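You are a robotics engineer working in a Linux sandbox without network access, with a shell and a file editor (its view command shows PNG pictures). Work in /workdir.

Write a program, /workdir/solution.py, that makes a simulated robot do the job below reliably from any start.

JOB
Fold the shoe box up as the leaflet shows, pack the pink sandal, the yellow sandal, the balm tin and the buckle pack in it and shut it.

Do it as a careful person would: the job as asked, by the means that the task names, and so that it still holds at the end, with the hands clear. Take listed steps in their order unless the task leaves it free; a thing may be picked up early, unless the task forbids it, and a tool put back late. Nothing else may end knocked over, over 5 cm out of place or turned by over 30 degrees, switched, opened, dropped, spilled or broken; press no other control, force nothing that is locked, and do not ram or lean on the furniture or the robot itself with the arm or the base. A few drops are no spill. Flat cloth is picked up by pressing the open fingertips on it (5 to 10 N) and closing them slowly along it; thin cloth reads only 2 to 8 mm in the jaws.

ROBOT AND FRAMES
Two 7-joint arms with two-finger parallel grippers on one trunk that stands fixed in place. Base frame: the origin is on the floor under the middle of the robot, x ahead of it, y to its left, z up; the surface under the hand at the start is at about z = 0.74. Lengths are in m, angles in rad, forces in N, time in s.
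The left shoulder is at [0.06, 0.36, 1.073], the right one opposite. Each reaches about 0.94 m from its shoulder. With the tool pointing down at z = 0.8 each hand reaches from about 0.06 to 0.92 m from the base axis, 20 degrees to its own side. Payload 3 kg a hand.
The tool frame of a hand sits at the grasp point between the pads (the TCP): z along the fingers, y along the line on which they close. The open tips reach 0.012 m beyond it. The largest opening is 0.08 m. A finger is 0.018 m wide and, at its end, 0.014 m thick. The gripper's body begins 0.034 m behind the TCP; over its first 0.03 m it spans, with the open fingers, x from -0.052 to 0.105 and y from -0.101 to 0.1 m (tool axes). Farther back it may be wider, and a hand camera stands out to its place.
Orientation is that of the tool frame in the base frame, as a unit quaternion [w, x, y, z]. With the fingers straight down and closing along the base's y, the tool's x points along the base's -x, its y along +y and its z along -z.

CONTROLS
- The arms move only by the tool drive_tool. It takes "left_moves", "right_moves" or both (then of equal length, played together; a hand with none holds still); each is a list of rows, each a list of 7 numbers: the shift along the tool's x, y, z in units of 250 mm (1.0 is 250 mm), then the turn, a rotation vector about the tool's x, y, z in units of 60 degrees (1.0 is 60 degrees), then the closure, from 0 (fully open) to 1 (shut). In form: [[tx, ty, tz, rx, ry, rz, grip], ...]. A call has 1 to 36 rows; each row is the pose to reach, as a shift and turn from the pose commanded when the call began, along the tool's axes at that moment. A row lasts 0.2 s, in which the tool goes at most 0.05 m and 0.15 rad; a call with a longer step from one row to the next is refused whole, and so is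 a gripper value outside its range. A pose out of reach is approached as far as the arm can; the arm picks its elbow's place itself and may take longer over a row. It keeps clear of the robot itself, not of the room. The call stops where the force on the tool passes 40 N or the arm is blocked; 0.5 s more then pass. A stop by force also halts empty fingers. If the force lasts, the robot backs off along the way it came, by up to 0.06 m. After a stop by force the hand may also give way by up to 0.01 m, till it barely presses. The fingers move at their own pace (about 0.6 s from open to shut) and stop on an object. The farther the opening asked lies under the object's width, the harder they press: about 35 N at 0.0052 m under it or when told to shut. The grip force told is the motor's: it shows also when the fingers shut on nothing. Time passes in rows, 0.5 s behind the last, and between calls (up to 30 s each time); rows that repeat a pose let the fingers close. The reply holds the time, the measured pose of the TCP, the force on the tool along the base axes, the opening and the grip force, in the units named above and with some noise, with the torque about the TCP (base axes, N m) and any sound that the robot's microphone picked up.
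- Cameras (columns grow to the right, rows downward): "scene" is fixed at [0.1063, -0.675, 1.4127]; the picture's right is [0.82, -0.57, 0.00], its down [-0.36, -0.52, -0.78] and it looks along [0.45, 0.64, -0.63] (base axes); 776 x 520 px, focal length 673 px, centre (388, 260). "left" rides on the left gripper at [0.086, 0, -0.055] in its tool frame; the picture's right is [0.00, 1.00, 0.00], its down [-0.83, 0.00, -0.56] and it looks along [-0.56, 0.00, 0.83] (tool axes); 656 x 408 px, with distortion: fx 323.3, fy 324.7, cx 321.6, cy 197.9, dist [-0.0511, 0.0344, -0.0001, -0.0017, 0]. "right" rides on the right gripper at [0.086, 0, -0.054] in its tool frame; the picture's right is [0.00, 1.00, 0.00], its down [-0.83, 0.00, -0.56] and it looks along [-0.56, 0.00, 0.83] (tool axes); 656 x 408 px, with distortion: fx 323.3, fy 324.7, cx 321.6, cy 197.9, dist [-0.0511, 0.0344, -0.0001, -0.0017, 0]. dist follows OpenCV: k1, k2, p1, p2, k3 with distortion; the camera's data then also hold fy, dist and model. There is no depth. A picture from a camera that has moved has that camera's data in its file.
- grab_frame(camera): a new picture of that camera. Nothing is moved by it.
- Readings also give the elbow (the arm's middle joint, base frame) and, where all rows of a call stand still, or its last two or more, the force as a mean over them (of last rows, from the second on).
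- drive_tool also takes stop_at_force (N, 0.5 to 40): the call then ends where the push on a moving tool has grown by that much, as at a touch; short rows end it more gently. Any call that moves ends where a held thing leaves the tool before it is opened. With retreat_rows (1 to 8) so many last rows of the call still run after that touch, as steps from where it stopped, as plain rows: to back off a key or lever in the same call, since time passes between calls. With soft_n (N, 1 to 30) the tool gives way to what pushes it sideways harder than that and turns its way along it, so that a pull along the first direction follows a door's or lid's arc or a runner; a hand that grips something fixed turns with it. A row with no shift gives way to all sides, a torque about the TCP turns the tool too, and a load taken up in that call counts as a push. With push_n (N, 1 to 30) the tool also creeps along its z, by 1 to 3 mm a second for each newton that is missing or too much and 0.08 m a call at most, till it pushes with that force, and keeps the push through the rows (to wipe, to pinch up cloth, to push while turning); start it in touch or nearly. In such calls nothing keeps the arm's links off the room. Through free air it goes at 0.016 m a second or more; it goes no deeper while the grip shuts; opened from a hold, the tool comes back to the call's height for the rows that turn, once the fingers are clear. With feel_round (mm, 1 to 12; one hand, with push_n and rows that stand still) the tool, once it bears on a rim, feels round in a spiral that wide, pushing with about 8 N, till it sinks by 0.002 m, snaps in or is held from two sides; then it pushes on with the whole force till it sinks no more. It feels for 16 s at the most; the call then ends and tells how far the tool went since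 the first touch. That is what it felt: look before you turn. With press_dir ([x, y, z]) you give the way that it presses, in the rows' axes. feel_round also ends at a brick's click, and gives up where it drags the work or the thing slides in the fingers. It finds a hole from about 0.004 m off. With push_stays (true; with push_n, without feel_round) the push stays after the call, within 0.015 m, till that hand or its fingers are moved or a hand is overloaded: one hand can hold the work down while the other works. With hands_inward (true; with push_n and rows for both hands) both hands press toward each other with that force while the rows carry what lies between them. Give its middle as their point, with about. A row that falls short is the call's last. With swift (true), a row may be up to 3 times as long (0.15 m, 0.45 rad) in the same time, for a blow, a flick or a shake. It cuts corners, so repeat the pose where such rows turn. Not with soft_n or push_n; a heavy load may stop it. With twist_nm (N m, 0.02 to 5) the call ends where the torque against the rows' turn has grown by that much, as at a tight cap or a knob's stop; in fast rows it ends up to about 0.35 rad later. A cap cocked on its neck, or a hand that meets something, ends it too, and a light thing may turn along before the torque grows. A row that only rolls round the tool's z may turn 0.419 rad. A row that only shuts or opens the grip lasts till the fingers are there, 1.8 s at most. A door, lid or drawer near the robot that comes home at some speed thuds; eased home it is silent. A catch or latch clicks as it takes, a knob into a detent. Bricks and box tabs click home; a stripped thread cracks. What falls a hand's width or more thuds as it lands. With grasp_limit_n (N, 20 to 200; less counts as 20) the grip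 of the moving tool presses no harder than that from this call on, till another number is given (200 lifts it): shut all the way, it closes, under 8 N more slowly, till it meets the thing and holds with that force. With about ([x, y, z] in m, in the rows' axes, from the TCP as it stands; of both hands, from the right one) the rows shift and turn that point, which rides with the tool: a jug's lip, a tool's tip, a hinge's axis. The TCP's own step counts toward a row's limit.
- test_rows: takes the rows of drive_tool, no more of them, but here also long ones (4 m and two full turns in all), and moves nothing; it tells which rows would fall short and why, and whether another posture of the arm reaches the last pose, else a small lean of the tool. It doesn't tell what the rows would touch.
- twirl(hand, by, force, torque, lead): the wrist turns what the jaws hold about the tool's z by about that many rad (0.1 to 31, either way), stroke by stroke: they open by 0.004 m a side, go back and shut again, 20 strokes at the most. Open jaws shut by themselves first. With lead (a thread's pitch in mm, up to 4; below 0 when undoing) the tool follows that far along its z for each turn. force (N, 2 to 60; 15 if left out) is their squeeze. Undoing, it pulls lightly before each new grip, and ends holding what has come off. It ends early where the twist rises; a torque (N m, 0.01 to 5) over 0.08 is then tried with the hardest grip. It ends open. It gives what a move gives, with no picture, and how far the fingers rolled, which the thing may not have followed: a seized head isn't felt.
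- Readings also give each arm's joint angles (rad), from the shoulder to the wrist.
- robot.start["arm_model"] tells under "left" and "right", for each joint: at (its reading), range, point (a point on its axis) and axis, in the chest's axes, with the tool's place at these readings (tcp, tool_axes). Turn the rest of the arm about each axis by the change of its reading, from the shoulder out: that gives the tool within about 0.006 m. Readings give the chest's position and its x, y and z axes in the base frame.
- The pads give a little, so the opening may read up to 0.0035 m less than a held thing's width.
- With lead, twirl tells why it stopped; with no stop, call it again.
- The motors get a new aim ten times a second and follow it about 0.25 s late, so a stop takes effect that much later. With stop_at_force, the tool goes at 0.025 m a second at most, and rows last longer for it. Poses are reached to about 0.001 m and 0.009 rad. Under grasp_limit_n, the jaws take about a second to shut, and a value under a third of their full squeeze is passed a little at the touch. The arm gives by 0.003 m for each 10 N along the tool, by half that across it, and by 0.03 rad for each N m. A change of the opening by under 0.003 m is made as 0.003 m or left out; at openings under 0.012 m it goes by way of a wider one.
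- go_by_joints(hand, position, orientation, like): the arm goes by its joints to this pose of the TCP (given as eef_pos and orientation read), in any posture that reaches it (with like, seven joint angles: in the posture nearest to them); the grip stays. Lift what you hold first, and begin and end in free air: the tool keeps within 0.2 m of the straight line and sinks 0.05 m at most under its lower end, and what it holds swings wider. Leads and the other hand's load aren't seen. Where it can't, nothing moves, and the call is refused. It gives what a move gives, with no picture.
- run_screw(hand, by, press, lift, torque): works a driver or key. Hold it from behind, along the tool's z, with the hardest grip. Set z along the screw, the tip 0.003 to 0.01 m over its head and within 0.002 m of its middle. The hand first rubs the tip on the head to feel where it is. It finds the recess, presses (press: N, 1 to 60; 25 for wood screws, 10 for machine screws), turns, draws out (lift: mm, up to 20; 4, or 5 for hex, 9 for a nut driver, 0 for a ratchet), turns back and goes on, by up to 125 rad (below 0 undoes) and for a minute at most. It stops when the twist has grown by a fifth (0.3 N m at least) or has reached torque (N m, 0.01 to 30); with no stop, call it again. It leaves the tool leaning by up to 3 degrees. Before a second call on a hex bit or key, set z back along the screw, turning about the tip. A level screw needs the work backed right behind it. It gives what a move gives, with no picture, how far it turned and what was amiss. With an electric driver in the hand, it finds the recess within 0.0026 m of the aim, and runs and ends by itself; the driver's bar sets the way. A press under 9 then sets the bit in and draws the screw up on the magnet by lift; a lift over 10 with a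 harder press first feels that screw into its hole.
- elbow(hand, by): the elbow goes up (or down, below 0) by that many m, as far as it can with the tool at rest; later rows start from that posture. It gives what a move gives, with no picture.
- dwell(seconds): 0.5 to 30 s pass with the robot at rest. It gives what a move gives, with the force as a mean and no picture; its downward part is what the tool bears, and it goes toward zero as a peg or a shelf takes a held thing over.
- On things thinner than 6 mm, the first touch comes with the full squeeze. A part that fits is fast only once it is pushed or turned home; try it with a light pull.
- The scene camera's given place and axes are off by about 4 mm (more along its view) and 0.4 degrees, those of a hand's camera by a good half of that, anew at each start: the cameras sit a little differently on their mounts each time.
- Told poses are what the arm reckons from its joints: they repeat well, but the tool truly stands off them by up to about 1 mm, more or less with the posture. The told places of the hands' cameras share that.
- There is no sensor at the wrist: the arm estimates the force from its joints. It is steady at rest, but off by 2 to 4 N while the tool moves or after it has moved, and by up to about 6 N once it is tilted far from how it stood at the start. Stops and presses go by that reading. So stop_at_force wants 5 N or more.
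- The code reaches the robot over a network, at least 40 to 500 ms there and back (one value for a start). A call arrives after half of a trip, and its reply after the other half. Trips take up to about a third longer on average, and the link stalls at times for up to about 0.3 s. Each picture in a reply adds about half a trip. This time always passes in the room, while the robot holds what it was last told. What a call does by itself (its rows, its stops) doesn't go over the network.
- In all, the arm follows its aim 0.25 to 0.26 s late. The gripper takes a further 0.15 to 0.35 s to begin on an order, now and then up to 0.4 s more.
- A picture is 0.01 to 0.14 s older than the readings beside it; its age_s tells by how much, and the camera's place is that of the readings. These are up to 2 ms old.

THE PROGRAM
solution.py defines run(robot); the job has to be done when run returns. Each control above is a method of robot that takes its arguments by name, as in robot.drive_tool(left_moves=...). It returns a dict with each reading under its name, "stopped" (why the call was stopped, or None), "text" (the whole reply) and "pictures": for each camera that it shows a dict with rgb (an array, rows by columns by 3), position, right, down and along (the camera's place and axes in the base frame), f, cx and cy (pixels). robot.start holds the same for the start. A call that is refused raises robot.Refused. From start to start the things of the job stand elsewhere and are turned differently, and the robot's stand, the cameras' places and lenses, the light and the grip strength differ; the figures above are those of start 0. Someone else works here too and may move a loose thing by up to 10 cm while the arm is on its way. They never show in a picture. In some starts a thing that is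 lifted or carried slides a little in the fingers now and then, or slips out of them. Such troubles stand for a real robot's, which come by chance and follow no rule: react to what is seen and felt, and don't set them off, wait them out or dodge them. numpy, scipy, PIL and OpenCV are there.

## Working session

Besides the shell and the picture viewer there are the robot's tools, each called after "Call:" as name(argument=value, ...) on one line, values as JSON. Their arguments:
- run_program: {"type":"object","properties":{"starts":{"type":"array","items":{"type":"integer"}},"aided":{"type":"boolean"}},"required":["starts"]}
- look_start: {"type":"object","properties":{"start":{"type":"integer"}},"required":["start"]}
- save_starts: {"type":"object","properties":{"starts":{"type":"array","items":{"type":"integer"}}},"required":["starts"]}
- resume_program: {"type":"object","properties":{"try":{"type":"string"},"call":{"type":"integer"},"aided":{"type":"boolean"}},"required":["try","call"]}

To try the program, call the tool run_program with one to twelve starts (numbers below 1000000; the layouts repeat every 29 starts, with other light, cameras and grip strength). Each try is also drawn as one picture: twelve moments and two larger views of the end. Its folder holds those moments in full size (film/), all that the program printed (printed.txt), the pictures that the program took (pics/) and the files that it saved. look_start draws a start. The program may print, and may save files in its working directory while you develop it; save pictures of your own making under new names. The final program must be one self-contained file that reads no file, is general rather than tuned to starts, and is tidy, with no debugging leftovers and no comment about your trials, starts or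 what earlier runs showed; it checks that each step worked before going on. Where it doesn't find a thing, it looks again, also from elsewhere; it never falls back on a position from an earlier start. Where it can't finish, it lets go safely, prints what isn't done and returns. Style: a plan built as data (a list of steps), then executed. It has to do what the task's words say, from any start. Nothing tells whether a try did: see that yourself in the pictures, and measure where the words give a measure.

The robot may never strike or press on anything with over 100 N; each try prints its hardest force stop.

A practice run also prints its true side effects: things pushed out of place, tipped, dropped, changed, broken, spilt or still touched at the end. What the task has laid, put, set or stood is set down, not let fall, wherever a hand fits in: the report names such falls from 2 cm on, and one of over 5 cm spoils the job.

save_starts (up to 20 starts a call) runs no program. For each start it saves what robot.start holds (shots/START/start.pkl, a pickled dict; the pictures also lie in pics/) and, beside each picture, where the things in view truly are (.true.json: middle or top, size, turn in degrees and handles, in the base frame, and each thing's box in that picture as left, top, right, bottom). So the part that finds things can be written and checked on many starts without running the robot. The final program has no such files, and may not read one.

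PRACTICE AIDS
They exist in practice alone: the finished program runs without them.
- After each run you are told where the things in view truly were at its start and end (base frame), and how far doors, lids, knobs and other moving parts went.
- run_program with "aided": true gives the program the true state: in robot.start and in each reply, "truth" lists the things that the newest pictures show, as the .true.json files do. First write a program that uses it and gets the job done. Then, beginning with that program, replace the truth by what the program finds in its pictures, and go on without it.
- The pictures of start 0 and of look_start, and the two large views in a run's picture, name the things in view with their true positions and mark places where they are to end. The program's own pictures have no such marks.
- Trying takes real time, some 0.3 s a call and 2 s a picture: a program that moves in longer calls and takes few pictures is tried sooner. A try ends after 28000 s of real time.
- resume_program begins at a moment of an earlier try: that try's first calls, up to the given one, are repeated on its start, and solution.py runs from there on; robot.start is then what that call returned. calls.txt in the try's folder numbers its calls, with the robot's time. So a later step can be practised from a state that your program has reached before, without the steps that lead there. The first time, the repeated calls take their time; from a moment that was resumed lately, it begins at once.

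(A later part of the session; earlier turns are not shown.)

Call:
run_program(starts=[143,152,153,154,155,156,157,158,159,160,161,162])

```text
start 143: the program ran to its end; ended at 1319 s after 602 calls; force stops 1, the hardest at 40 N; side effects: none; picture: runs/124_start143/film.png
truly, at the start (base frame, m): shoe box middle [0.646, 0.015, 0.741], turned 143.0 degrees; pink sandal middle [0.52, 0.363, 0.76], turned 106.0 degrees; shoe box inside top [0.645, 0.013, 0.743], turned 143.0 degrees; yellow sandal middle [0.549, -0.39, 0.76], turned -172.0 degrees; balm tin middle [0.659, 0.323, 0.75], turned -150.0 degrees; buckle pack middle [0.847, -0.216, 0.751], turned 47.0 degrees; shoe box left back ear middle [0.687, -0.149, 0.741], turned to 0.0 degrees (shut 90.0, open 0.0); shoe box left lid wing middle [0.616, -0.226, 0.741], turned to 0.0 degrees (shut 90.0, open 0.0); shoe box left side middle [0.751, -0.064, 0.741], turned to 0.0 degrees (shut 90.0, open 0.0); shoe box back wall middle [0.582, -0.07, 0.741], turned to -0.0 degrees (shut 90.0, open 0.0); shoe box right side middle [0.542, 0.094, 0.741], turned to 0.0 degrees (shut 90.0, open 0.0); shoe box lid middle [0.521, -0.151, 0.741], turned to -0.0 degrees (shut 90.0, open 0.0); shoe box right front ear middle [0.606, 0.179, 0.741], turned to -0.0 degrees (shut 90.0, open 0.0); shoe box right back ear middle [0.478, 0.009, 0.741], turned to 0.0 degrees (shut 90.0, open 0.0); shoe box lid flap middle [0.463, -0.228, 0.741], turned to 0.0 degrees (shut 90.0, open 0.0); shoe box front wall middle [0.71, 0.099, 0.741], turned to -0.0 degrees (shut 90.0, open 0.0)
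truly, at the end (base frame, m): shoe box wall top middle [0.635, 0.162, 0.791], turned to 89.4 degrees (shut 90.0, open 0.0); shoe box front wall middle [0.635, 0.165, 0.766], turned to 89.4 degrees (shut 90.0, open 0.0); shoe box inner wall middle [0.636, 0.158, 0.767], turned to 89.7 degrees (shut 90.0, open 0.0); shoe box lid flap middle [0.636, 0.154, 0.765], turned to 85.4 degrees (shut 90.0, open 0.0); shoe box lid middle [0.641, 0.077, 0.788], turned to 94.3 degrees (shut 90.0, open 0.0); shoe box left lid wing middle [0.74, 0.086, 0.769], turned to 97.6 degrees (shut 90.0, open 0.0); shoe box right lid wing middle [0.541, 0.073, 0.769], turned to 96.9 degrees (shut 90.0, open 0.0); shoe box left side middle [0.747, 0.091, 0.766], turned to 89.9 degrees (shut 90.0, open 0.0); shoe box right side middle [0.535, 0.077, 0.766], turned to 91.4 degrees (shut 90.0, open 0.0); shoe box back wall middle [0.646, 0.001, 0.766], turned to 87.6 degrees (shut 90.0, open 0.0); box leaflet middle [0.967, 0.101, 0.873], turned -77.0 degrees
truly, parts that move: shoe box left back ear turns from 90 (shut) to 0 (open) degrees: 0 at the start, -34.6 to 152.1 on the way, 89.4 at the end; shoe box left lid wing turns from 90 (shut) to 0 (open) degrees: 0 at the start, 0 to 163.8 on the way, 97.6 at the end; shoe box left side turns from 90 (shut) to 0 (open) degrees: 0 at the start, 0 to 149.7 on the way, 89.9 at the end; shoe box back wall turns from 90 (shut) to 0 (open) degrees: -0 at the start, -5.3 to 90.5 on the way, 87.6 at the end; shoe box right side turns from 90 (shut) to 0 (open) degrees: 0 at the start, 0 to 155.1 on the way, 91.4 at the end; shoe box lid turns from 90 (shut) to 0 (open) degrees: -0 at the start, -0.6 to 94.3 on the way, 94.3 at the end; shoe box right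 front ear turns from 90 (shut) to 0 (open) degrees: -0 at the start, -54.6 to 144.6 on the way, 89.6 at the end; shoe box right back ear turns from 90 (shut) to 0 (open) degrees: 0 at the start, -55 to 149.4 on the way, 89.5 at the end
The box is folded, packed and shut.

start 152: the program ran to its end; ended at 1424 s after 664 calls; force stops 0; side effects: none; picture: runs/124_start152/film.png
truly, at the start (base frame, m): shoe box middle [0.63, 0.145, 0.741], turned -170.0 degrees; pink sandal middle [0.557, 0.462, 0.76], turned -135.0 degrees; shoe box inside top [0.63, 0.143, 0.743], turned -170.0 degrees; yellow sandal middle [0.753, -0.349, 0.76], turned -165.0 degrees; balm tin middle [0.729, 0.418, 0.75], turned -124.0 degrees; buckle pack middle [0.609, -0.254, 0.751], turned 69.0 degrees; shoe box right front ear middle [0.482, 0.227, 0.741], turned to -0.0 degrees (shut 90.0, open 0.0); shoe box inner wall middle [0.601, 0.304, 0.741], turned to -0.0 degrees (shut 90.0, open 0.0); shoe box wall top middle [0.606, 0.277, 0.741], turned to -0.0 degrees (shut 90.0, open 0.0); shoe box front wall middle [0.611, 0.249, 0.741], turned to -0.0 degrees (shut 90.0, open 0.0); shoe box right lid wing middle [0.548, -0.084, 0.741], turned to 0.0 degrees (shut 90.0, open 0.0); shoe box right side middle [0.501, 0.121, 0.741], turned to 0.0 degrees (shut 90.0, open 0.0); shoe box lid middle [0.667, -0.059, 0.741], turned to 0.0 degrees (shut 90.0, open 0.0); shoe box lid flap middle [0.684, -0.154, 0.741], turned to 0.0 degrees (shut 90.0, open 0.0); shoe box right back ear middle [0.52, 0.017, 0.741], turned to 0.0 degrees (shut 90.0, open 0.0); shoe box back wall middle [0.649, 0.04, 0.741], turned to -0.0 degrees (shut 90.0, open 0.0)
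truly, at the end (base frame, m): shoe box wall top middle [0.647, 0.152, 0.791], turned to 89.0 degrees (shut 90.0, open 0.0); shoe box front wall middle [0.647, 0.155, 0.766], turned to 89.4 degrees (shut 90.0, open 0.0); shoe box inner wall middle [0.647, 0.148, 0.767], turned to 90.1 degrees (shut 90.0, open 0.0); shoe box lid flap middle [0.647, 0.143, 0.764], turned to 85.1 degrees (shut 90.0, open 0.0); shoe box lid middle [0.645, 0.066, 0.787], turned to 94.6 degrees (shut 90.0, open 0.0); shoe box left lid wing middle [0.743, 0.066, 0.769], turned to 100.1 degrees (shut 90.0, open 0.0); shoe box right lid wing middle [0.545, 0.072, 0.769], turned to 97.8 degrees (shut 90.0, open 0.0); shoe box left side middle [0.752, 0.07, 0.766], turned to 89.7 degrees (shut 90.0, open 0.0); shoe box right side middle [0.539, 0.076, 0.766], turned to 91.4 degrees (shut 90.0, open 0.0); shoe box back wall middle [0.642, -0.009, 0.766], turned to 87.6 degrees (shut 90.0, open 0.0); lock pin middle [0.639, -0.515, 0.774], turned -90.0 degrees; lock pin middle [0.685, -0.515, 0.774], turned -90.0 degrees; pouring bush middle [0.593, -0.515, 0.779], turned -90.0 degrees; air vent middle [0.553, -0.515, 0.776], turned -90.0 degrees; guide pin middle [0.727, -0.515, 0.782], turned -90.0 degrees; box leaflet middle [0.95, -0.039, 0.873], turned -91.0 degrees
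truly, parts that move: shoe box right front ear turns from 90 (shut) to 0 (open) degrees: -0 at the start, -60.7 to 141.8 on the way, 89.6 at the end; shoe box inner wall turns from 90 (shut) to 0 (open) degrees: -0 at the start, -0 to 110.1 on the way, 90.1 at the end; shoe box wall top turns from 90 (shut) to 0 (open) degrees: -0 at the start, -0 to 97.7 on the way, 89 at the end; shoe box front wall turns from 90 (shut) to 0 (open) degrees: -0 at the start, -0 to 90.5 on the way, 89.4 at the end; shoe box right lid wing turns from 90 (shut) to 0 (open) degrees: 0 at the start, 0 to 164.1 on the way, 97.8 at the end; shoe box right side turns from 90 (shut) to 0 (open) degrees: 0 at the start, 0 to 156.9 on the way, 91.4 at the end; shoe box lid turns from 90 (shut) to 0 (open) degrees: 0 at the start, -0.2 to 94.6 on the way, 94.6 at the end; shoe box lid flap turns from 90 (shut) to 0 (open) degrees: 0 at the start, 0 to 105.9 on the way, 85.1 at the end
gather the things out of the way: the buckle pack is not in the jaws
prise up the flap: the flap stays flat
shut the lid: the lid lies flat
The box is folded, packed and shut.

start 153: the program ran to its end; ended at 1443 s after 611 calls; force stops 2, the hardest at 40 N; side effects: none; picture: runs/124_start153/film.png
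truly, at the start (base frame, m): shoe box middle [0.53, 0.039, 0.741], turned 179.0 degrees; pink sandal middle [0.647, 0.299, 0.76], turned 64.0 degrees; shoe box inside top [0.53, 0.037, 0.743], turned 179.0 degrees; yellow sandal middle [0.346, -0.367, 0.76], turned -110.0 degrees; balm tin middle [0.419, 0.292, 0.75], turned 74.0 degrees; buckle pack middle [0.535, -0.367, 0.751], turned -133.0 degrees; shoe box left lid wing middle [0.646, -0.174, 0.741], turned to 0.0 degrees (shut 90.0, open 0.0); shoe box lid flap middle [0.523, -0.265, 0.741], turned to 0.0 degrees (shut 90.0, open 0.0); shoe box lid middle [0.526, -0.168, 0.741], turned to 0.0 degrees (shut 90.0, open 0.0); shoe box left back ear middle [0.659, -0.07, 0.741], turned to 0.0 degrees (shut 90.0, open 0.0); shoe box wall top middle [0.533, 0.173, 0.741], turned to -0.0 degrees (shut 90.0, open 0.0); shoe box inner wall middle [0.534, 0.2, 0.741], turned to -0.0 degrees (shut 90.0, open 0.0); box leaflet middle [0.805, -0.016, 0.873], turned -97.0 degrees; shoe box front wall middle [0.533, 0.145, 0.741], turned to -0.0 degrees (shut 90.0, open 0.0); shoe box right front ear middle [0.402, 0.149, 0.741], turned to -0.0 degrees (shut 90.0, open 0.0); shoe box back wall middle [0.528, -0.067, 0.741], turned to -0.0 degrees (shut 90.0, open 0.0)
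truly, at the end (base frame, m): shoe box wall top middle [0.432, 0.16, 0.791], turned to 89.6 degrees (shut 90.0, open 0.0); shoe box front wall middle [0.432, 0.163, 0.766], turned to 89.4 degrees (shut 90.0, open 0.0); shoe box inner wall middle [0.432, 0.156, 0.767], turned to 89.6 degrees (shut 90.0, open 0.0); shoe box lid flap middle [0.432, 0.151, 0.764], turned to 84.9 degrees (shut 90.0, open 0.0); shoe box lid middle [0.433, 0.074, 0.787], turned to 94.8 degrees (shut 90.0, open 0.0); shoe box left lid wing middle [0.532, 0.078, 0.768], turned to 98.2 degrees (shut 90.0, open 0.0); shoe box right lid wing middle [0.334, 0.075, 0.768], turned to 98.8 degrees (shut 90.0, open 0.0); shoe box left side middle [0.539, 0.083, 0.766], turned to 91.4 degrees (shut 90.0, open 0.0); shoe box right side middle [0.327, 0.08, 0.766], turned to 91.5 degrees (shut 90.0, open 0.0); shoe box back wall middle [0.434, -0.001, 0.766], turned to 87.6 degrees (shut 90.0, open 0.0); box leaflet middle [0.805, -0.016, 0.873], turned -97.0 degrees
truly, parts that move: shoe box left lid wing turns from 90 (shut) to 0 (open) degrees: 0 at the start, 0 to 164.4 on the way, 98.2 at the end; shoe box lid flap turns from 90 (shut) to 0 (open) degrees: 0 at the start, 0 to 111 on the way, 84.9 at the end; shoe box lid turns from 90 (shut) to 0 (open) degrees: 0 at the start, -0.6 to 94.8 on the way, 94.8 at the end; shoe box left back ear turns from 90 (shut) to 0 (open) degrees: 0 at the start, -51.7 to 151.4 on the way, 89.5 at the end; shoe box wall top turns from 90 (shut) to 0 (open) degrees: -0 at the start, -0.1 to 97.4 on the way, 89.6 at the end; shoe box inner wall turns from 90 (shut) to 0 (open) degrees: -0 at the start, -0 to 112.8 on the way, 89.6 at the end; shoe box front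 wall turns from 90 (shut) to 0 (open) degrees: -0 at the start, -0 to 90.5 on the way, 89.4 at the end; shoe box right front ear turns from 90 (shut) to 0 (open) degrees: -0 at the start, -71.9 to 144 on the way, 89.6 at the end
The box is folded, packed and shut.

start 154: the program ran to its end; ended at 1442 s after 625 calls; force stops 1, the hardest at 40 N; side effects: none; picture: runs/124_start154/film.png
truly, at the start (base frame, m): shoe box middle [0.53, 0.037, 0.742], turned -172.0 degrees; pink sandal middle [0.432, 0.278, 0.76], turned 83.0 degrees; shoe box inside top [0.53, 0.035, 0.743], turned -172.0 degrees; yellow sandal middle [0.364, -0.37, 0.76], turned -143.0 degrees; balm tin middle [0.409, 0.412, 0.75], turned 54.0 degrees; buckle pack middle [0.462, -0.437, 0.751], turned -94.0 degrees; shoe box inner wall middle [0.509, 0.197, 0.741], turned to 0.0 degrees (shut 90.0, open 0.0); shoe box wall top middle [0.512, 0.17, 0.742], turned to 0.0 degrees (shut 90.0, open 0.0); shoe box front wall middle [0.516, 0.142, 0.742], turned to 0.0 degrees (shut 90.0, open 0.0); shoe box right front ear middle [0.386, 0.126, 0.742], turned to 0.0 degrees (shut 90.0, open 0.0); shoe box left front ear middle [0.646, 0.16, 0.742], turned to 0.0 degrees (shut 90.0, open 0.0); shoe box right lid wing middle [0.438, -0.188, 0.741], turned to 0.0 degrees (shut 90.0, open 0.0); shoe box lid middle [0.557, -0.169, 0.741], turned to 0.0 degrees (shut 90.0, open 0.0); shoe box lid flap middle [0.57, -0.265, 0.741], turned to 0.0 degrees (shut 90.0, open 0.0); shoe box right side middle [0.4, 0.019, 0.742], turned to 0.0 degrees (shut 90.0, open 0.0); shoe box right back ear middle [0.414, -0.085, 0.742], turned to 0.0 degrees (shut 90.0, open 0.0)
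truly, at the end (base frame, m): shoe box wall top middle [0.468, 0.152, 0.791], turned to 89.3 degrees (shut 90.0, open 0.0); shoe box front wall middle [0.468, 0.156, 0.766], turned to 89.4 degrees (shut 90.0, open 0.0); shoe box inner wall middle [0.468, 0.149, 0.767], turned to 89.8 degrees (shut 90.0, open 0.0); shoe box lid flap middle [0.468, 0.144, 0.768], turned to 86.4 degrees (shut 90.0, open 0.0); shoe box lid middle [0.467, 0.067, 0.789], turned to 93.3 degrees (shut 90.0, open 0.0); shoe box left lid wing middle [0.566, 0.069, 0.771], turned to 98.4 degrees (shut 90.0, open 0.0); shoe box right lid wing middle [0.368, 0.071, 0.771], turned to 99.6 degrees (shut 90.0, open 0.0); shoe box left side middle [0.573, 0.073, 0.766], turned to 91.5 degrees (shut 90.0, open 0.0); shoe box right side middle [0.361, 0.075, 0.766], turned to 91.5 degrees (shut 90.0, open 0.0); shoe box back wall middle [0.466, -0.009, 0.766], turned to 87.5 degrees (shut 90.0, open 0.0); box leaflet middle [0.787, 0.036, 0.873], turned -87.0 degrees
truly, parts that move: shoe box inner wall turns from 90 (shut) to 0 (open) degrees: 0 at the start, 0 to 109.5 on the way, 89.8 at the end; shoe box wall top turns from 90 (shut) to 0 (open) degrees: 0 at the start, -0.1 to 96.9 on the way, 89.3 at the end; shoe box front wall turns from 90 (shut) to 0 (open) degrees: 0 at the start, 0 to 90.5 on the way, 89.4 at the end; shoe box right front ear turns from 90 (shut) to 0 (open) degrees: 0 at the start, -68.3 to 146.9 on the way, 89.6 at the end; shoe box left front ear turns from 90 (shut) to 0 (open) degrees: 0 at the start, -66.4 to 146.1 on the way, 89.6 at the end; shoe box right lid wing turns from 90 (shut) to 0 (open) degrees: 0 at the start, 0 to 166.8 on the way, 99.6 at the end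; shoe box lid turns from 90 (shut) to 0 (open) degrees: 0 at the start, -0.5 to 93.3 on the way, 93.3 at the end; shoe box lid flap turns from 90 (shut) to 0 (open) degrees: 0 at the start, 0 to 117 on the way, 86.4 at the end
pack the yellow sandal: a finger has met something beside the yellow sandal
The box is folded, packed and shut.

start 155: the program ran to its end; ended at 1471 s after 648 calls; force stops 0; side effects: none; picture: runs/124_start155/film.png
truly, at the start (base frame, m): shoe box middle [0.586, 0.103, 0.741], turned 156.0 degrees; pink sandal middle [0.843, 0.347, 0.76], turned -110.0 degrees; shoe box inside top [0.585, 0.102, 0.743], turned 156.0 degrees; yellow sandal middle [0.531, -0.304, 0.76], turned -78.0 degrees; balm tin middle [0.609, 0.344, 0.75], turned 147.0 degrees; buckle pack middle [0.729, -0.2, 0.751], turned -45.0 degrees; shoe box left lid wing middle [0.611, -0.138, 0.741], turned to 0.0 degrees (shut 90.0, open 0.0); shoe box right front ear middle [0.51, 0.255, 0.741], turned to -0.0 degrees (shut 90.0, open 0.0); shoe box lid flap middle [0.463, -0.174, 0.741], turned to 0.0 degrees (shut 90.0, open 0.0); shoe box right side middle [0.466, 0.157, 0.741], turned to 0.0 degrees (shut 90.0, open 0.0); shoe box wall top middle [0.641, 0.226, 0.741], turned to -0.0 degrees (shut 90.0, open 0.0); shoe box left back ear middle [0.663, -0.047, 0.741], turned to 0.0 degrees (shut 90.0, open 0.0); shoe box front wall middle [0.629, 0.2, 0.741], turned to -0.0 degrees (shut 90.0, open 0.0); shoe box inner wall middle [0.652, 0.251, 0.741], turned to -0.0 degrees (shut 90.0, open 0.0); shoe box lid middle [0.502, -0.086, 0.741], turned to 0.0 degrees (shut 90.0, open 0.0); lock pin middle [0.635, -0.565, 0.774], turned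 -90.0 degrees
truly, at the end (base frame, m): shoe box middle [0.59, 0.081, 0.741], turned -180.0 degrees; shoe box wall top middle [0.59, 0.16, 0.791], turned to 89.6 degrees (shut 90.0, open 0.0); shoe box front wall middle [0.59, 0.163, 0.766], turned to 89.4 degrees (shut 90.0, open 0.0); shoe box inner wall middle [0.59, 0.156, 0.767], turned to 89.6 degrees (shut 90.0, open 0.0); shoe box lid middle [0.59, 0.074, 0.787], turned to 94.8 degrees (shut 90.0, open 0.0); shoe box left lid wing middle [0.689, 0.077, 0.768], turned to 98.4 degrees (shut 90.0, open 0.0); shoe box right lid wing middle [0.49, 0.077, 0.768], turned to 98.0 degrees (shut 90.0, open 0.0); shoe box left side middle [0.696, 0.082, 0.766], turned to 89.9 degrees (shut 90.0, open 0.0); shoe box right side middle [0.484, 0.081, 0.766], turned to 91.3 degrees (shut 90.0, open 0.0); shoe box back wall middle [0.59, -0.001, 0.766], turned to 87.6 degrees (shut 90.0, open 0.0); box leaflet middle [0.926, -0.003, 0.873], turned -95.0 degrees; lock pin middle [0.589, -0.565, 0.774], turned -90.0 degrees; lock pin middle [0.635, -0.565, 0.774], turned -90.0 degrees; pouring bush middle [0.543, -0.565, 0.779], turned -90.0 degrees; guide pin middle [0.677, -0.565, 0.782], turned -90.0 degrees; air vent middle [0.503, -0.565, 0.776], turned -90.0 degrees
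truly, parts that move: shoe box left lid wing turns from 90 (shut) to 0 (open) degrees: 0 at the start, 0 to 165.8 on the way, 98.4 at the end; shoe box right front ear turns from 90 (shut) to 0 (open) degrees: -0 at the start, -67.5 to 142.8 on the way, 89.6 at the end; shoe box lid flap turns from 90 (shut) to 0 (open) degrees: 0 at the start, 0 to 98.3 on the way, 84.8 at the end; shoe box right side turns from 90 (shut) to 0 (open) degrees: 0 at the start, 0 to 159 on the way, 91.3 at the end; shoe box wall top turns from 90 (shut) to 0 (open) degrees: -0 at the start, -0 to 98.2 on the way, 89.6 at the end; shoe box left back ear turns from 90 (shut) to 0 (open) degrees: 0 at the start, -48 to 148.2 on the way, 89.4 at the end; shoe box front wall turns from 90 (shut) to 0 (open) degrees: -0 at the start, -0 to 90.5 on the way, 89.4 at the end; shoe box inner wall turns from 90 (shut) to 0 (open) degrees: -0 at the start, -0 to 110.1 on the way, 89.6 at the end
prise up the flap: the flap stays flat
The box is folded, packed and shut.

start 156: the program ran to its end; ended at 1364 s after 610 calls; force stops 2, the hardest at 40 N; side effects: none; picture: runs/124_start156/film.png
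truly, at the start (base frame, m): shoe box middle [0.462, 0.055, 0.741], turned 178.0 degrees; pink sandal middle [0.517, 0.427, 0.76], turned -114.0 degrees; shoe box inside top [0.462, 0.053, 0.743], turned 178.0 degrees; yellow sandal middle [0.423, -0.35, 0.76], turned -34.0 degrees; balm tin middle [0.572, 0.31, 0.75], turned 46.0 degrees; buckle pack middle [0.677, -0.215, 0.751], turned -113.0 degrees; shoe box left lid wing middle [0.576, -0.159, 0.741], turned to 0.0 degrees (shut 90.0, open 0.0); shoe box left back ear middle [0.589, -0.055, 0.741], turned to 0.0 degrees (shut 90.0, open 0.0); shoe box lid middle [0.455, -0.152, 0.741], turned to 0.0 degrees (shut 90.0, open 0.0); shoe box back wall middle [0.458, -0.051, 0.741], turned to -0.0 degrees (shut 90.0, open 0.0); shoe box inner wall middle [0.467, 0.217, 0.741], turned to -0.0 degrees (shut 90.0, open 0.0); shoe box wall top middle [0.466, 0.189, 0.741], turned to -0.0 degrees (shut 90.0, open 0.0); shoe box lid flap middle [0.452, -0.249, 0.741], turned to 0.0 degrees (shut 90.0, open 0.0); shoe box front wall middle [0.465, 0.161, 0.741], turned to -0.0 degrees (shut 90.0, open 0.0); shoe box left side middle [0.593, 0.051, 0.741], turned to 0.0 degrees (shut 90.0, open 0.0); shoe box right front ear middle [0.334, 0.167, 0.741], turned to -0.0 degrees (shut 90.0, open 0.0)
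truly, at the end (base frame, m): shoe box middle [0.429, 0.077, 0.741], turned 180.0 degrees; shoe box inside top [0.429, 0.076, 0.743], turned 180.0 degrees; shoe box wall top middle [0.429, 0.156, 0.791], turned to 90.0 degrees (shut 90.0, open 0.0); shoe box front wall middle [0.429, 0.159, 0.766], turned to 89.4 degrees (shut 90.0, open 0.0); shoe box inner wall middle [0.429, 0.152, 0.766], turned to 89.2 degrees (shut 90.0, open 0.0); shoe box lid flap middle [0.429, 0.148, 0.765], turned to 85.3 degrees (shut 90.0, open 0.0); shoe box lid middle [0.429, 0.07, 0.788], turned to 94.4 degrees (shut 90.0, open 0.0); shoe box left lid wing middle [0.528, 0.072, 0.769], turned to 98.8 degrees (shut 90.0, open 0.0); shoe box right lid wing middle [0.33, 0.073, 0.769], turned to 98.8 degrees (shut 90.0, open 0.0); shoe box left side middle [0.535, 0.077, 0.766], turned to 91.5 degrees (shut 90.0, open 0.0); shoe box right side middle [0.323, 0.078, 0.766], turned to 91.5 degrees (shut 90.0, open 0.0); shoe box back wall middle [0.428, -0.005, 0.766], turned to 87.6 degrees (shut 90.0, open 0.0); box leaflet middle [0.762, 0.109, 0.873], turned -96.0 degrees; lock pin middle [0.439, -0.565, 0.774], turned -90.0 degrees; lock pin middle [0.485, -0.565, 0.774], turned -90.0 degrees
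truly, parts that move: shoe box left lid wing turns from 90 (shut) to 0 (open) degrees: 0 at the start, 0 to 165.6 on the way, 98.8 at the end; shoe box left back ear turns from 90 (shut) to 0 (open) degrees: 0 at the start, -64.4 to 151 on the way, 89.5 at the end; shoe box lid turns from 90 (shut) to 0 (open) degrees: 0 at the start, -0.5 to 94.4 on the way, 94.4 at the end; shoe box back wall turns from 90 (shut) to 0 (open) degrees: -0 at the start, -8 to 90.5 on the way, 87.6 at the end; shoe box inner wall turns from 90 (shut) to 0 (open) degrees: -0 at the start, -0 to 109.5 on the way, 89.2 at the end; shoe box wall top turns from 90 (shut) to 0 (open) degrees: -0 at the start, -0.1 to 97.7 on the way, 90 at the end; shoe box lid flap turns from 90 (shut) to 0 (open) degrees: 0 at the start, 0 to 112.6 on the way, 85.3 at the end; shoe box front wall turns from 90 (shut) to 0 (open) degrees: -0 at the start, -0 to 90.5 on the way, 89.4 at the end
The box is folded, packed and shut.

start 157: the program ran to its end; ended at 1452 s after 635 calls; force stops 0; side effects: none; picture: runs/124_start157/film.png
truly, at the start (base frame, m): shoe box middle [0.494, 0.05, 0.741], turned 174.0 degrees; pink sandal middle [0.487, 0.39, 0.76], turned -45.0 degrees; shoe box inside top [0.494, 0.048, 0.743], turned 174.0 degrees; yellow sandal middle [0.35, -0.331, 0.76], turned -2.0 degrees; balm tin middle [0.364, 0.364, 0.75], turned -43.0 degrees; buckle pack middle [0.523, -0.348, 0.751], turned 74.0 degrees; shoe box left lid wing middle [0.591, -0.173, 0.741], turned to 0.0 degrees (shut 90.0, open 0.0); shoe box lid flap middle [0.46, -0.252, 0.741], turned to 0.0 degrees (shut 90.0, open 0.0); shoe box lid middle [0.471, -0.156, 0.741], turned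 to 0.0 degrees (shut 90.0, open 0.0); shoe box inner wall middle [0.512, 0.21, 0.741], turned to -0.0 degrees (shut 90.0, open 0.0); shoe box left front ear middle [0.636, 0.142, 0.741], turned to -0.0 degrees (shut 90.0, open 0.0); shoe box wall top middle [0.509, 0.183, 0.741], turned to -0.0 degrees (shut 90.0, open 0.0); shoe box left back ear middle [0.612, -0.07, 0.741], turned to 0.0 degrees (shut 90.0, open 0.0); shoe box front wall middle [0.506, 0.155, 0.741], turned to -0.0 degrees (shut 90.0, open 0.0); shoe box back wall middle [0.482, -0.056, 0.741], turned to -0.0 degrees (shut 90.0, open 0.0); shoe box right lid wing middle [0.35, -0.146, 0.741], turned to 0.0 degrees (shut 90.0, open 0.0)
truly, at the end (base frame, m): shoe box inside top [0.433, 0.074, 0.743], turned -176.0 degrees; shoe box wall top middle [0.428, 0.154, 0.791], turned to 89.9 degrees (shut 90.0, open 0.0); shoe box front wall middle [0.428, 0.157, 0.766], turned to 89.4 degrees (shut 90.0, open 0.0); shoe box inner wall middle [0.428, 0.15, 0.766], turned to 89.3 degrees (shut 90.0, open 0.0); shoe box lid flap middle [0.429, 0.146, 0.764], turned to 85.1 degrees (shut 90.0, open 0.0); shoe box lid middle [0.434, 0.069, 0.787], turned to 94.6 degrees (shut 90.0, open 0.0); shoe box left lid wing middle [0.533, 0.077, 0.769], turned to 98.2 degrees (shut 90.0, open 0.0); shoe box right lid wing middle [0.335, 0.065, 0.769], turned to 99.3 degrees (shut 90.0, open 0.0); shoe box left side middle [0.539, 0.083, 0.766], turned to 91.4 degrees (shut 90.0, open 0.0); shoe box right side middle [0.327, 0.069, 0.766], turned to 91.5 degrees (shut 90.0, open 0.0); shoe box back wall middle [0.438, -0.007, 0.766], turned to 87.6 degrees (shut 90.0, open 0.0); pouring bush middle [0.393, -0.515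, 0.779], turned -90.0 degrees; air vent middle [0.353, -0.515, 0.776], turned -90.0 degrees; air vent middle [0.319, -0.515, 0.776], turned -90.0 degrees; box leaflet middle [0.771, 0.019, 0.873], turned -90.0 degrees
truly, parts that move: shoe box left lid wing turns from 90 (shut) to 0 (open) degrees: 0 at the start, 0 to 164.5 on the way, 98.2 at the end; shoe box lid flap turns from 90 (shut) to 0 (open) degrees: 0 at the start, 0 to 113.2 on the way, 85.1 at the end; shoe box lid turns from 90 (shut) to 0 (open) degrees: 0 at the start, -0.7 to 94.6 on the way, 94.6 at the end; shoe box inner wall turns from 90 (shut) to 0 (open) degrees: -0 at the start, -0 to 109.2 on the way, 89.3 at the end; shoe box left front ear turns from 90 (shut) to 0 (open) degrees: -0 at the start, -53.2 to 145.7 on the way, 89.6 at the end; shoe box wall top turns from 90 (shut) to 0 (open) degrees: -0 at the start, -0.1 to 97.4 on the way, 89.9 at the end; shoe box left back ear turns from 90 (shut) to 0 (open) degrees: 0 at the start, -53.5 to 151.8 on the way, 89.5 at the end; shoe box front wall turns from 90 (shut) to 0 (open) degrees: -0 at the start, -0 to 90.5 on the way, 89.4 at the end
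gather the things out of the way: the buckle pack is not in the jaws
prise up the far side: a pose is out of reach
The box is folded, packed and shut.

start 158: the program ran to its end; ended at 1384 s after 595 calls; force stops 0; side effects: none; picture: runs/124_start158/film.png
truly, at the start (base frame, m): shoe box middle [0.667, 0.134, 0.741], turned 167.0 degrees; pink sandal middle [0.505, 0.386, 0.76], turned -158.0 degrees; shoe box inside top [0.666, 0.132, 0.743], turned 167.0 degrees; yellow sandal middle [0.644, -0.375, 0.76], turned -31.0 degrees; balm tin middle [0.67, 0.388, 0.75], turned 43.0 degrees; buckle pack middle [0.773, -0.283, 0.751], turned 179.0 degrees; shoe box right front ear middle [0.563, 0.267, 0.741], turned to -0.0 degrees (shut 90.0, open 0.0); shoe box right side middle [0.539, 0.163, 0.741], turned to 0.0 degrees (shut 90.0, open 0.0); shoe box front wall middle [0.69, 0.237, 0.741], turned to -0.0 degrees (shut 90.0, open 0.0); shoe box wall top middle [0.696, 0.265, 0.741], turned to -0.0 degrees (shut 90.0, open 0.0); shoe box inner wall middle [0.702, 0.291, 0.741], turned to -0.0 degrees (shut 90.0, open 0.0); shoe box lid flap middle [0.6, -0.163, 0.741], turned to 0.0 degrees (shut 90.0, open 0.0); shoe box left lid wing middle [0.738, -0.098, 0.741], turned to 0.0 degrees (shut 90.0, open 0.0); shoe box right back ear middle [0.516, 0.06, 0.741], turned to 0.0 degrees (shut 90.0, open 0.0); shoe box lid middle [0.621, -0.068, 0.741], turned to 0.0 degrees (shut 90.0, open 0.0); shoe box back wall middle [0.643, 0.03, 0.741], turned to -0.0 degrees (shut 90.0, open 0.0)
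truly, at the end (base frame, m): shoe box middle [0.648, 0.06, 0.741], turned 177.0 degrees; shoe box wall top middle [0.652, 0.139, 0.791], turned to 89.4 degrees (shut 90.0, open 0.0); shoe box front wall middle [0.652, 0.142, 0.766], turned to 89.4 degrees (shut 90.0, open 0.0); shoe box inner wall middle [0.652, 0.135, 0.767], turned to 89.8 degrees (shut 90.0, open 0.0); shoe box lid middle [0.647, 0.053, 0.787], turned to 94.6 degrees (shut 90.0, open 0.0); shoe box left lid wing middle [0.746, 0.05, 0.769], turned to 99.1 degrees (shut 90.0, open 0.0); shoe box left side middle [0.754, 0.054, 0.766], turned to 89.6 degrees (shut 90.0, open 0.0); shoe box right lid wing middle [0.548, 0.061, 0.769], turned to 97.9 degrees (shut 90.0, open 0.0); shoe box right side middle [0.542, 0.066, 0.766], turned to 91.5 degrees (shut 90.0, open 0.0); shoe box back wall middle [0.643, -0.022, 0.766], turned to 87.6 degrees (shut 90.0, open 0.0); box leaflet middle [0.98, -0.059, 0.873], turned -87.0 degrees
truly, parts that move: shoe box right front ear turns from 90 (shut) to 0 (open) degrees: -0 at the start, -68.6 to 143.5 on the way, 89.6 at the end; shoe box right side turns from 90 (shut) to 0 (open) degrees: 0 at the start, 0 to 159.3 on the way, 91.5 at the end; shoe box front wall turns from 90 (shut) to 0 (open) degrees: -0 at the start, -0 to 90.5 on the way, 89.4 at the end; shoe box wall top turns from 90 (shut) to 0 (open) degrees: -0 at the start, -0.1 to 97.9 on the way, 89.4 at the end; shoe box inner wall turns from 90 (shut) to 0 (open) degrees: -0 at the start, -0 to 112 on the way, 89.8 at the end; shoe box lid flap turns from 90 (shut) to 0 (open) degrees: 0 at the start, 0 to 110.5 on the way, 85.1 at the end; shoe box left lid wing turns from 90 (shut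) to 0 (open) degrees: 0 at the start, 0 to 166.3 on the way, 99.1 at the end; shoe box right back ear turns from 90 (shut) to 0 (open) degrees: 0 at the start, -69 to 150.5 on the way, 89.5 at the end
The box is folded, packed and shut.

start 159: the program ran to its end; ended at 1358 s after 638 calls; force stops 1, the hardest at 40 N; side effects: none; picture: runs/124_start159/film.png
truly, at the start (base frame, m): shoe box middle [0.501, 0.037, 0.741], turned 156.0 degrees; pink sandal middle [0.548, 0.347, 0.76], turned 67.0 degrees; shoe box inside top [0.5, 0.035, 0.743], turned 156.0 degrees; yellow sandal middle [0.532, -0.386, 0.76], turned -162.0 degrees; balm tin middle [0.84, 0.193, 0.75], turned 14.0 degrees; buckle pack middle [0.602, -0.239, 0.751], turned 97.0 degrees; shoe box left lid wing middle [0.528, -0.204, 0.741], turned to 0.0 degrees (shut 90.0, open 0.0); shoe box inner wall middle [0.565, 0.185, 0.741], turned to -0.0 degrees (shut 90.0, open 0.0); shoe box right front ear middle [0.423, 0.188, 0.741], turned to -0.0 degrees (shut 90.0, open 0.0); shoe box lid middle [0.418, -0.153, 0.741], turned to -0.0 degrees (shut 90.0, open 0.0); shoe box wall top middle [0.554, 0.16, 0.741], turned to -0.0 degrees (shut 90.0, open 0.0); shoe box left back ear middle [0.579, -0.112, 0.741], turned to 0.0 degrees (shut 90.0, open 0.0); shoe box front wall middle [0.543, 0.134, 0.741], turned to -0.0 degrees (shut 90.0, open 0.0); shoe box lid flap middle [0.38, -0.242, 0.741], turned to 0.0 degrees (shut 90.0, open 0.0); shoe box back wall middle [0.458, -0.061, 0.741], turned to -0.0 degrees (shut 90.0, open 0.0); shoe box right side middle [0.38, 0.089, 0.741], turned to 0.0 degrees (shut 90.0, open 0.0)
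truly, at the end (base frame, m): shoe box inside top [0.533, 0.065, 0.743], turned -179.0 degrees; shoe box wall top middle [0.532, 0.145, 0.791], turned to 89.3 degrees (shut 90.0, open 0.0); shoe box front wall middle [0.532, 0.148, 0.766], turned to 89.4 degrees (shut 90.0, open 0.0); shoe box inner wall middle [0.532, 0.141, 0.767], turned to 89.8 degrees (shut 90.0, open 0.0); shoe box lid flap middle [0.532, 0.137, 0.766], turned to 85.6 degrees (shut 90.0, open 0.0); shoe box lid middle [0.534, 0.059, 0.788], turned to 94.2 degrees (shut 90.0, open 0.0); shoe box left lid wing middle [0.633, 0.064, 0.769], turned to 97.9 degrees (shut 90.0, open 0.0); shoe box right lid wing middle [0.434, 0.06, 0.769], turned to 96.4 degrees (shut 90.0, open 0.0); shoe box left side middle [0.639, 0.068, 0.766], turned to 91.4 degrees (shut 90.0, open 0.0); shoe box right side middle [0.428, 0.065, 0.766], turned to 91.5 degrees (shut 90.0, open 0.0); shoe box back wall middle [0.535, -0.016, 0.766], turned to 87.6 degrees (shut 90.0, open 0.0); box leaflet middle [0.86, -0.155, 0.873], turned -90.0 degrees
truly, parts that move: shoe box left lid wing turns from 90 (shut) to 0 (open) degrees: 0 at the start, 0 to 164.4 on the way, 97.9 at the end; shoe box inner wall turns from 90 (shut) to 0 (open) degrees: -0 at the start, -0 to 108.7 on the way, 89.8 at the end; shoe box right front ear turns from 90 (shut) to 0 (open) degrees: -0 at the start, -68.7 to 147.3 on the way, 89.6 at the end; shoe box lid turns from 90 (shut) to 0 (open) degrees: -0 at the start, -0.3 to 94.2 on the way, 94.2 at the end; shoe box wall top turns from 90 (shut) to 0 (open) degrees: -0 at the start, -0.1 to 97 on the way, 89.3 at the end; shoe box left back ear turns from 90 (shut) to 0 (open) degrees: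 0 at the start, -55.1 to 151.2 on the way, 89.5 at the end; shoe box front wall turns from 90 (shut) to 0 (open) degrees: -0 at the start, -0 to 90.5 on the way, 89.4 at the end; shoe box lid flap turns from 90 (shut) to 0 (open) degrees: 0 at the start, 0 to 111.1 on the way, 85.6 at the end
prise up the flap: the flap stays flat
shut the lid: the lid lies flat
The box is folded, packed and shut.

start 160: the program ran to its end; ended at 1427 s after 584 calls; force stops 1, the hardest at 40 N; side effects: none; picture: runs/124_start160/film.png
truly, at the start (base frame, m): shoe box middle [0.431, 0.125, 0.741], turned -149.0 degrees; pink sandal middle [0.334, 0.388, 0.76], turned 12.0 degrees; shoe box inside top [0.432, 0.124, 0.743], turned -149.0 degrees; yellow sandal middle [0.358, -0.315, 0.76], turned -106.0 degrees; balm tin middle [0.576, 0.348, 0.75], turned 38.0 degrees; buckle pack middle [0.565, -0.357, 0.751], turned -54.0 degrees; shoe box left front ear middle [0.488, 0.285, 0.741], turned to -0.0 degrees (shut 90.0, open 0.0); shoe box lid flap middle [0.589, -0.135, 0.741], turned to 0.0 degrees (shut 90.0, open 0.0); shoe box left side middle [0.543, 0.193, 0.741], turned to 0.0 degrees (shut 90.0, open 0.0); shoe box lid middle [0.539, -0.052, 0.741], turned to 0.0 degrees (shut 90.0, open 0.0); shoe box left lid wing middle [0.644, 0.008, 0.741], turned to 0.0 degrees (shut 90.0, open 0.0); shoe box right lid wing middle [0.437, -0.118, 0.741], turned to 0.0 degrees (shut 90.0, open 0.0); shoe box front wall middle [0.376, 0.216, 0.741], turned to -0.0 degrees (shut 90.0, open 0.0); shoe box left back ear middle [0.598, 0.102, 0.741], turned to 0.0 degrees (shut 90.0, open 0.0); shoe box wall top middle [0.362, 0.24, 0.741],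 turned to -0.0 degrees (shut 90.0, open 0.0); shoe box back wall middle [0.486, 0.034, 0.741], turned to -0.0 degrees (shut 90.0, open 0.0)
truly, at the end (base frame, m): shoe box wall top middle [0.483, 0.161, 0.791], turned to 89.4 degrees (shut 90.0, open 0.0); shoe box front wall middle [0.484, 0.164, 0.766], turned to 89.4 degrees (shut 90.0, open 0.0); shoe box inner wall middle [0.483, 0.157, 0.767], turned to 89.8 degrees (shut 90.0, open 0.0); shoe box lid flap middle [0.482, 0.153, 0.764], turned to 85.0 degrees (shut 90.0, open 0.0); shoe box lid middle [0.474, 0.076, 0.787], turned to 94.7 degrees (shut 90.0, open 0.0); shoe box left lid wing middle [0.573, 0.068, 0.769], turned to 99.1 degrees (shut 90.0, open 0.0); shoe box left side middle [0.581, 0.072, 0.766], turned to 91.4 degrees (shut 90.0, open 0.0); shoe box right lid wing middle [0.376, 0.088, 0.769], turned to 98.7 degrees (shut 90.0, open 0.0); shoe box right side middle [0.37, 0.094, 0.766], turned to 91.5 degrees (shut 90.0, open 0.0); shoe box back wall middle [0.467, 0.001, 0.766], turned to 87.6 degrees (shut 90.0, open 0.0); box leaflet middle [0.79, 0.112, 0.873], turned -84.0 degrees
truly, parts that move: shoe box left front ear turns from 90 (shut) to 0 (open) degrees: -0 at the start, -56.2 to 145.2 on the way, 89.6 at the end; shoe box lid flap turns from 90 (shut) to 0 (open) degrees: 0 at the start, 0 to 114.7 on the way, 85 at the end; shoe box left side turns from 90 (shut) to 0 (open) degrees: 0 at the start, 0 to 155.8 on the way, 91.4 at the end; shoe box lid turns from 90 (shut) to 0 (open) degrees: 0 at the start, -0.5 to 94.7 on the way, 94.7 at the end; shoe box left lid wing turns from 90 (shut) to 0 (open) degrees: 0 at the start, 0 to 166.1 on the way, 99.1 at the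 end; shoe box right lid wing turns from 90 (shut) to 0 (open) degrees: 0 at the start, 0 to 165.4 on the way, 98.7 at the end; shoe box front wall turns from 90 (shut) to 0 (open) degrees: -0 at the start, -0 to 90.5 on the way, 89.4 at the end; shoe box left back ear turns from 90 (shut) to 0 (open) degrees: 0 at the start, -56.6 to 154.1 on the way, 89.5 at the end
The box is folded, packed and shut.

start 161: the program ran to its end; ended at 1281 s after 611 calls; force stops 1, the hardest at 40 N; side effects: none; picture: runs/124_start161/film.png
truly, at the start (base frame, m): shoe box middle [0.522, 0.097, 0.741], turned -175.0 degrees; pink sandal middle [0.419, 0.385, 0.76], turned 167.0 degrees; shoe box inside top [0.522, 0.096, 0.743], turned -175.0 degrees; yellow sandal middle [0.414, -0.405, 0.76], turned -136.0 degrees; balm tin middle [0.75, 0.258, 0.75], turned -134.0 degrees; buckle pack middle [0.554, -0.323, 0.751], turned -135.0 degrees; shoe box inner wall middle [0.509, 0.258, 0.741], turned to -0.0 degrees (shut 90.0, open 0.0); shoe box wall top middle [0.511, 0.231, 0.741], turned to -0.0 degrees (shut 90.0, open 0.0); shoe box front wall middle [0.513, 0.203, 0.741], turned to -0.0 degrees (shut 90.0, open 0.0); shoe box left front ear middle [0.644, 0.215, 0.741], turned to -0.0 degrees (shut 90.0, open 0.0); shoe box right front ear middle [0.383, 0.193, 0.741], turned to -0.0 degrees (shut 90.0, open 0.0); box leaflet middle [0.835, -0.062, 0.873], turned -88.0 degrees; shoe box lid flap middle [0.548, -0.206, 0.741], turned to 0.0 degrees (shut 90.0, open 0.0); shoe box left lid wing middle [0.66, -0.102, 0.741], turned to 0.0 degrees (shut 90.0, open 0.0); shoe box left side middle [0.653, 0.108, 0.741], turned to 0.0 degrees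 (shut 90.0, open 0.0); shoe box right side middle [0.392, 0.086, 0.741], turned to 0.0 degrees (shut 90.0, open 0.0)
truly, at the end (base frame, m): shoe box middle [0.514, 0.066, 0.741], turned 180.0 degrees; shoe box wall top middle [0.514, 0.144, 0.791], turned to 89.5 degrees (shut 90.0, open 0.0); shoe box front wall middle [0.514, 0.148, 0.766], turned to 89.4 degrees (shut 90.0, open 0.0); shoe box inner wall middle [0.514, 0.141, 0.767], turned to 89.6 degrees (shut 90.0, open 0.0); shoe box lid flap middle [0.514, 0.136, 0.764], turned to 84.8 degrees (shut 90.0, open 0.0); shoe box lid middle [0.514, 0.059, 0.787], turned to 94.9 degrees (shut 90.0, open 0.0); shoe box left lid wing middle [0.613, 0.061, 0.768], turned to 98.2 degrees (shut 90.0, open 0.0); shoe box right lid wing middle [0.414, 0.061, 0.768], turned to 96.3 degrees (shut 90.0, open 0.0); shoe box left side middle [0.62, 0.066, 0.766], turned to 90.5 degrees (shut 90.0, open 0.0); shoe box right side middle [0.408, 0.066, 0.766], turned to 91.5 degrees (shut 90.0, open 0.0); shoe box back wall middle [0.514, -0.017, 0.766], turned to 87.6 degrees (shut 90.0, open 0.0); box leaflet middle [0.835, -0.062, 0.873], turned -88.0 degrees; lock pin middle [0.535, -0.565, 0.774], turned -90.0 degrees; guide pin middle [0.577, -0.565, 0.782], turned -90.0 degrees; guide pin middle [0.617, -0.565, 0.782], turned -90.0 degrees
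truly, parts that move: shoe box inner wall turns from 90 (shut) to 0 (open) degrees: -0 at the start, -0 to 110.3 on the way, 89.6 at the end; shoe box wall top turns from 90 (shut) to 0 (open) degrees: -0 at the start, -0.1 to 98 on the way, 89.5 at the end; shoe box front wall turns from 90 (shut) to 0 (open) degrees: -0 at the start, -0 to 90.5 on the way, 89.4 at the end; shoe box left front ear turns from 90 (shut) to 0 (open) degrees: -0 at the start, -50.1 to 144.2 on the way, 89.6 at the end; shoe box right front ear turns from 90 (shut) to 0 (open) degrees: -0 at the start, -68.2 to 143.1 on the way, 89.6 at the end; shoe box lid flap turns from 90 (shut) to 0 (open) degrees: 0 at the start, 0 to 109.5 on the way, 84.8 at the end; shoe box left lid wing turns from 90 (shut) to 0 (open) degrees: 0 at the start, 0 to 164.7 on the way, 98.2 at the end; shoe box left side turns from 90 (shut) to 0 (open) degrees: 0 at the start, 0 to 154.1 on the way, 90.5 at the end
pack the buckle pack: the buckle pack has slipped out of the jaws
The box is folded, packed and shut.

start 162: the program ran to its end; ended at 1300 s after 624 calls; force stops 2, the hardest at 40 N; side effects: none; picture: runs/124_start162/film.png
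truly, at the start (base frame, m): shoe box middle [0.469, 0.123, 0.741], turned -171.0 degrees; pink sandal middle [0.383, 0.381, 0.76], turned -36.0 degrees; shoe box inside top [0.469, 0.121, 0.743], turned -171.0 degrees; yellow sandal middle [0.474, -0.382, 0.76], turned 139.0 degrees; balm tin middle [0.674, 0.36, 0.75], turned 174.0 degrees; buckle pack middle [0.422, -0.237, 0.751], turned -165.0 degrees; shoe box lid flap middle [0.514, -0.178, 0.741], turned to 0.0 degrees (shut 90.0, open 0.0); shoe box left lid wing middle [0.62, -0.067, 0.741], turned to 0.0 degrees (shut 90.0, open 0.0); box leaflet middle [0.755, 0.003, 0.873], turned -85.0 degrees; shoe box lid middle [0.5, -0.082, 0.741], turned to 0.0 degrees (shut 90.0, open 0.0); shoe box left front ear middle [0.582, 0.249, 0.741], turned to -0.0 degrees (shut 90.0, open 0.0); shoe box wall top middle [0.449, 0.256, 0.741], turned to -0.0 degrees (shut 90.0, open 0.0); shoe box front wall middle [0.453, 0.228, 0.741], turned to -0.0 degrees (shut 90.0, open 0.0); shoe box inner wall middle [0.445, 0.283, 0.741], turned to -0.0 degrees (shut 90.0, open 0.0); shoe box left side middle [0.599, 0.142, 0.741], turned to 0.0 degrees (shut 90.0, open 0.0); shoe box left back ear middle [0.614, 0.038, 0.741], turned to 0.0 degrees (shut 90.0, open 0.0)
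truly, at the end (base frame, m): shoe box wall top middle [0.427, 0.161, 0.791], turned to 89.3 degrees (shut 90.0, open 0.0); shoe box front wall middle [0.427, 0.164, 0.766], turned to 89.4 degrees (shut 90.0, open 0.0); shoe box inner wall middle [0.427, 0.157, 0.767], turned to 89.9 degrees (shut 90.0, open 0.0); shoe box lid flap middle [0.427, 0.153, 0.765], turned to 85.2 degrees (shut 90.0, open 0.0); shoe box lid middle [0.427, 0.076, 0.788], turned to 94.5 degrees (shut 90.0, open 0.0); shoe box left lid wing middle [0.526, 0.078, 0.769], turned to 98.2 degrees (shut 90.0, open 0.0); shoe box right lid wing middle [0.328, 0.078, 0.769], turned to 98.4 degrees (shut 90.0, open 0.0); shoe box left side middle [0.533, 0.083, 0.766], turned to 91.5 degrees (shut 90.0, open 0.0); shoe box right side middle [0.321, 0.083, 0.766], turned to 91.5 degrees (shut 90.0, open 0.0); shoe box back wall middle [0.427, 0.0, 0.766], turned to 87.6 degrees (shut 90.0, open 0.0); box leaflet middle [0.755, 0.003, 0.873], turned -85.0 degrees; guide pin middle [0.567, -0.565, 0.782], turned -90.0 degrees
truly, parts that move: shoe box lid flap turns from 90 (shut) to 0 (open) degrees: 0 at the start, 0 to 112.7 on the way, 85.2 at the end; shoe box left lid wing turns from 90 (shut) to 0 (open) degrees: 0 at the start, 0 to 165.1 on the way, 98.2 at the end; shoe box lid turns from 90 (shut) to 0 (open) degrees: 0 at the start, -0.6 to 94.5 on the way, 94.5 at the end; shoe box left front ear turns from 90 (shut) to 0 (open) degrees: -0 at the start, -55.5 to 142.3 on the way, 89.6 at the end; shoe box wall top turns from 90 (shut) to 0 (open) degrees: -0 at the start, -0.1 to 90.3 on the way, 89.3 at the end; shoe box front wall turns from 90 (shut) to 0 (open) degrees: -0 at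 the start, -0 to 90.5 on the way, 89.4 at the end; shoe box inner wall turns from 90 (shut) to 0 (open) degrees: -0 at the start, -0 to 110.7 on the way, 89.9 at the end; shoe box left side turns from 90 (shut) to 0 (open) degrees: 0 at the start, 0 to 155.6 on the way, 91.5 at the end
pack the pink sandal: the pink sandal has slipped out of the jaws
The box is folded, packed and shut.
```

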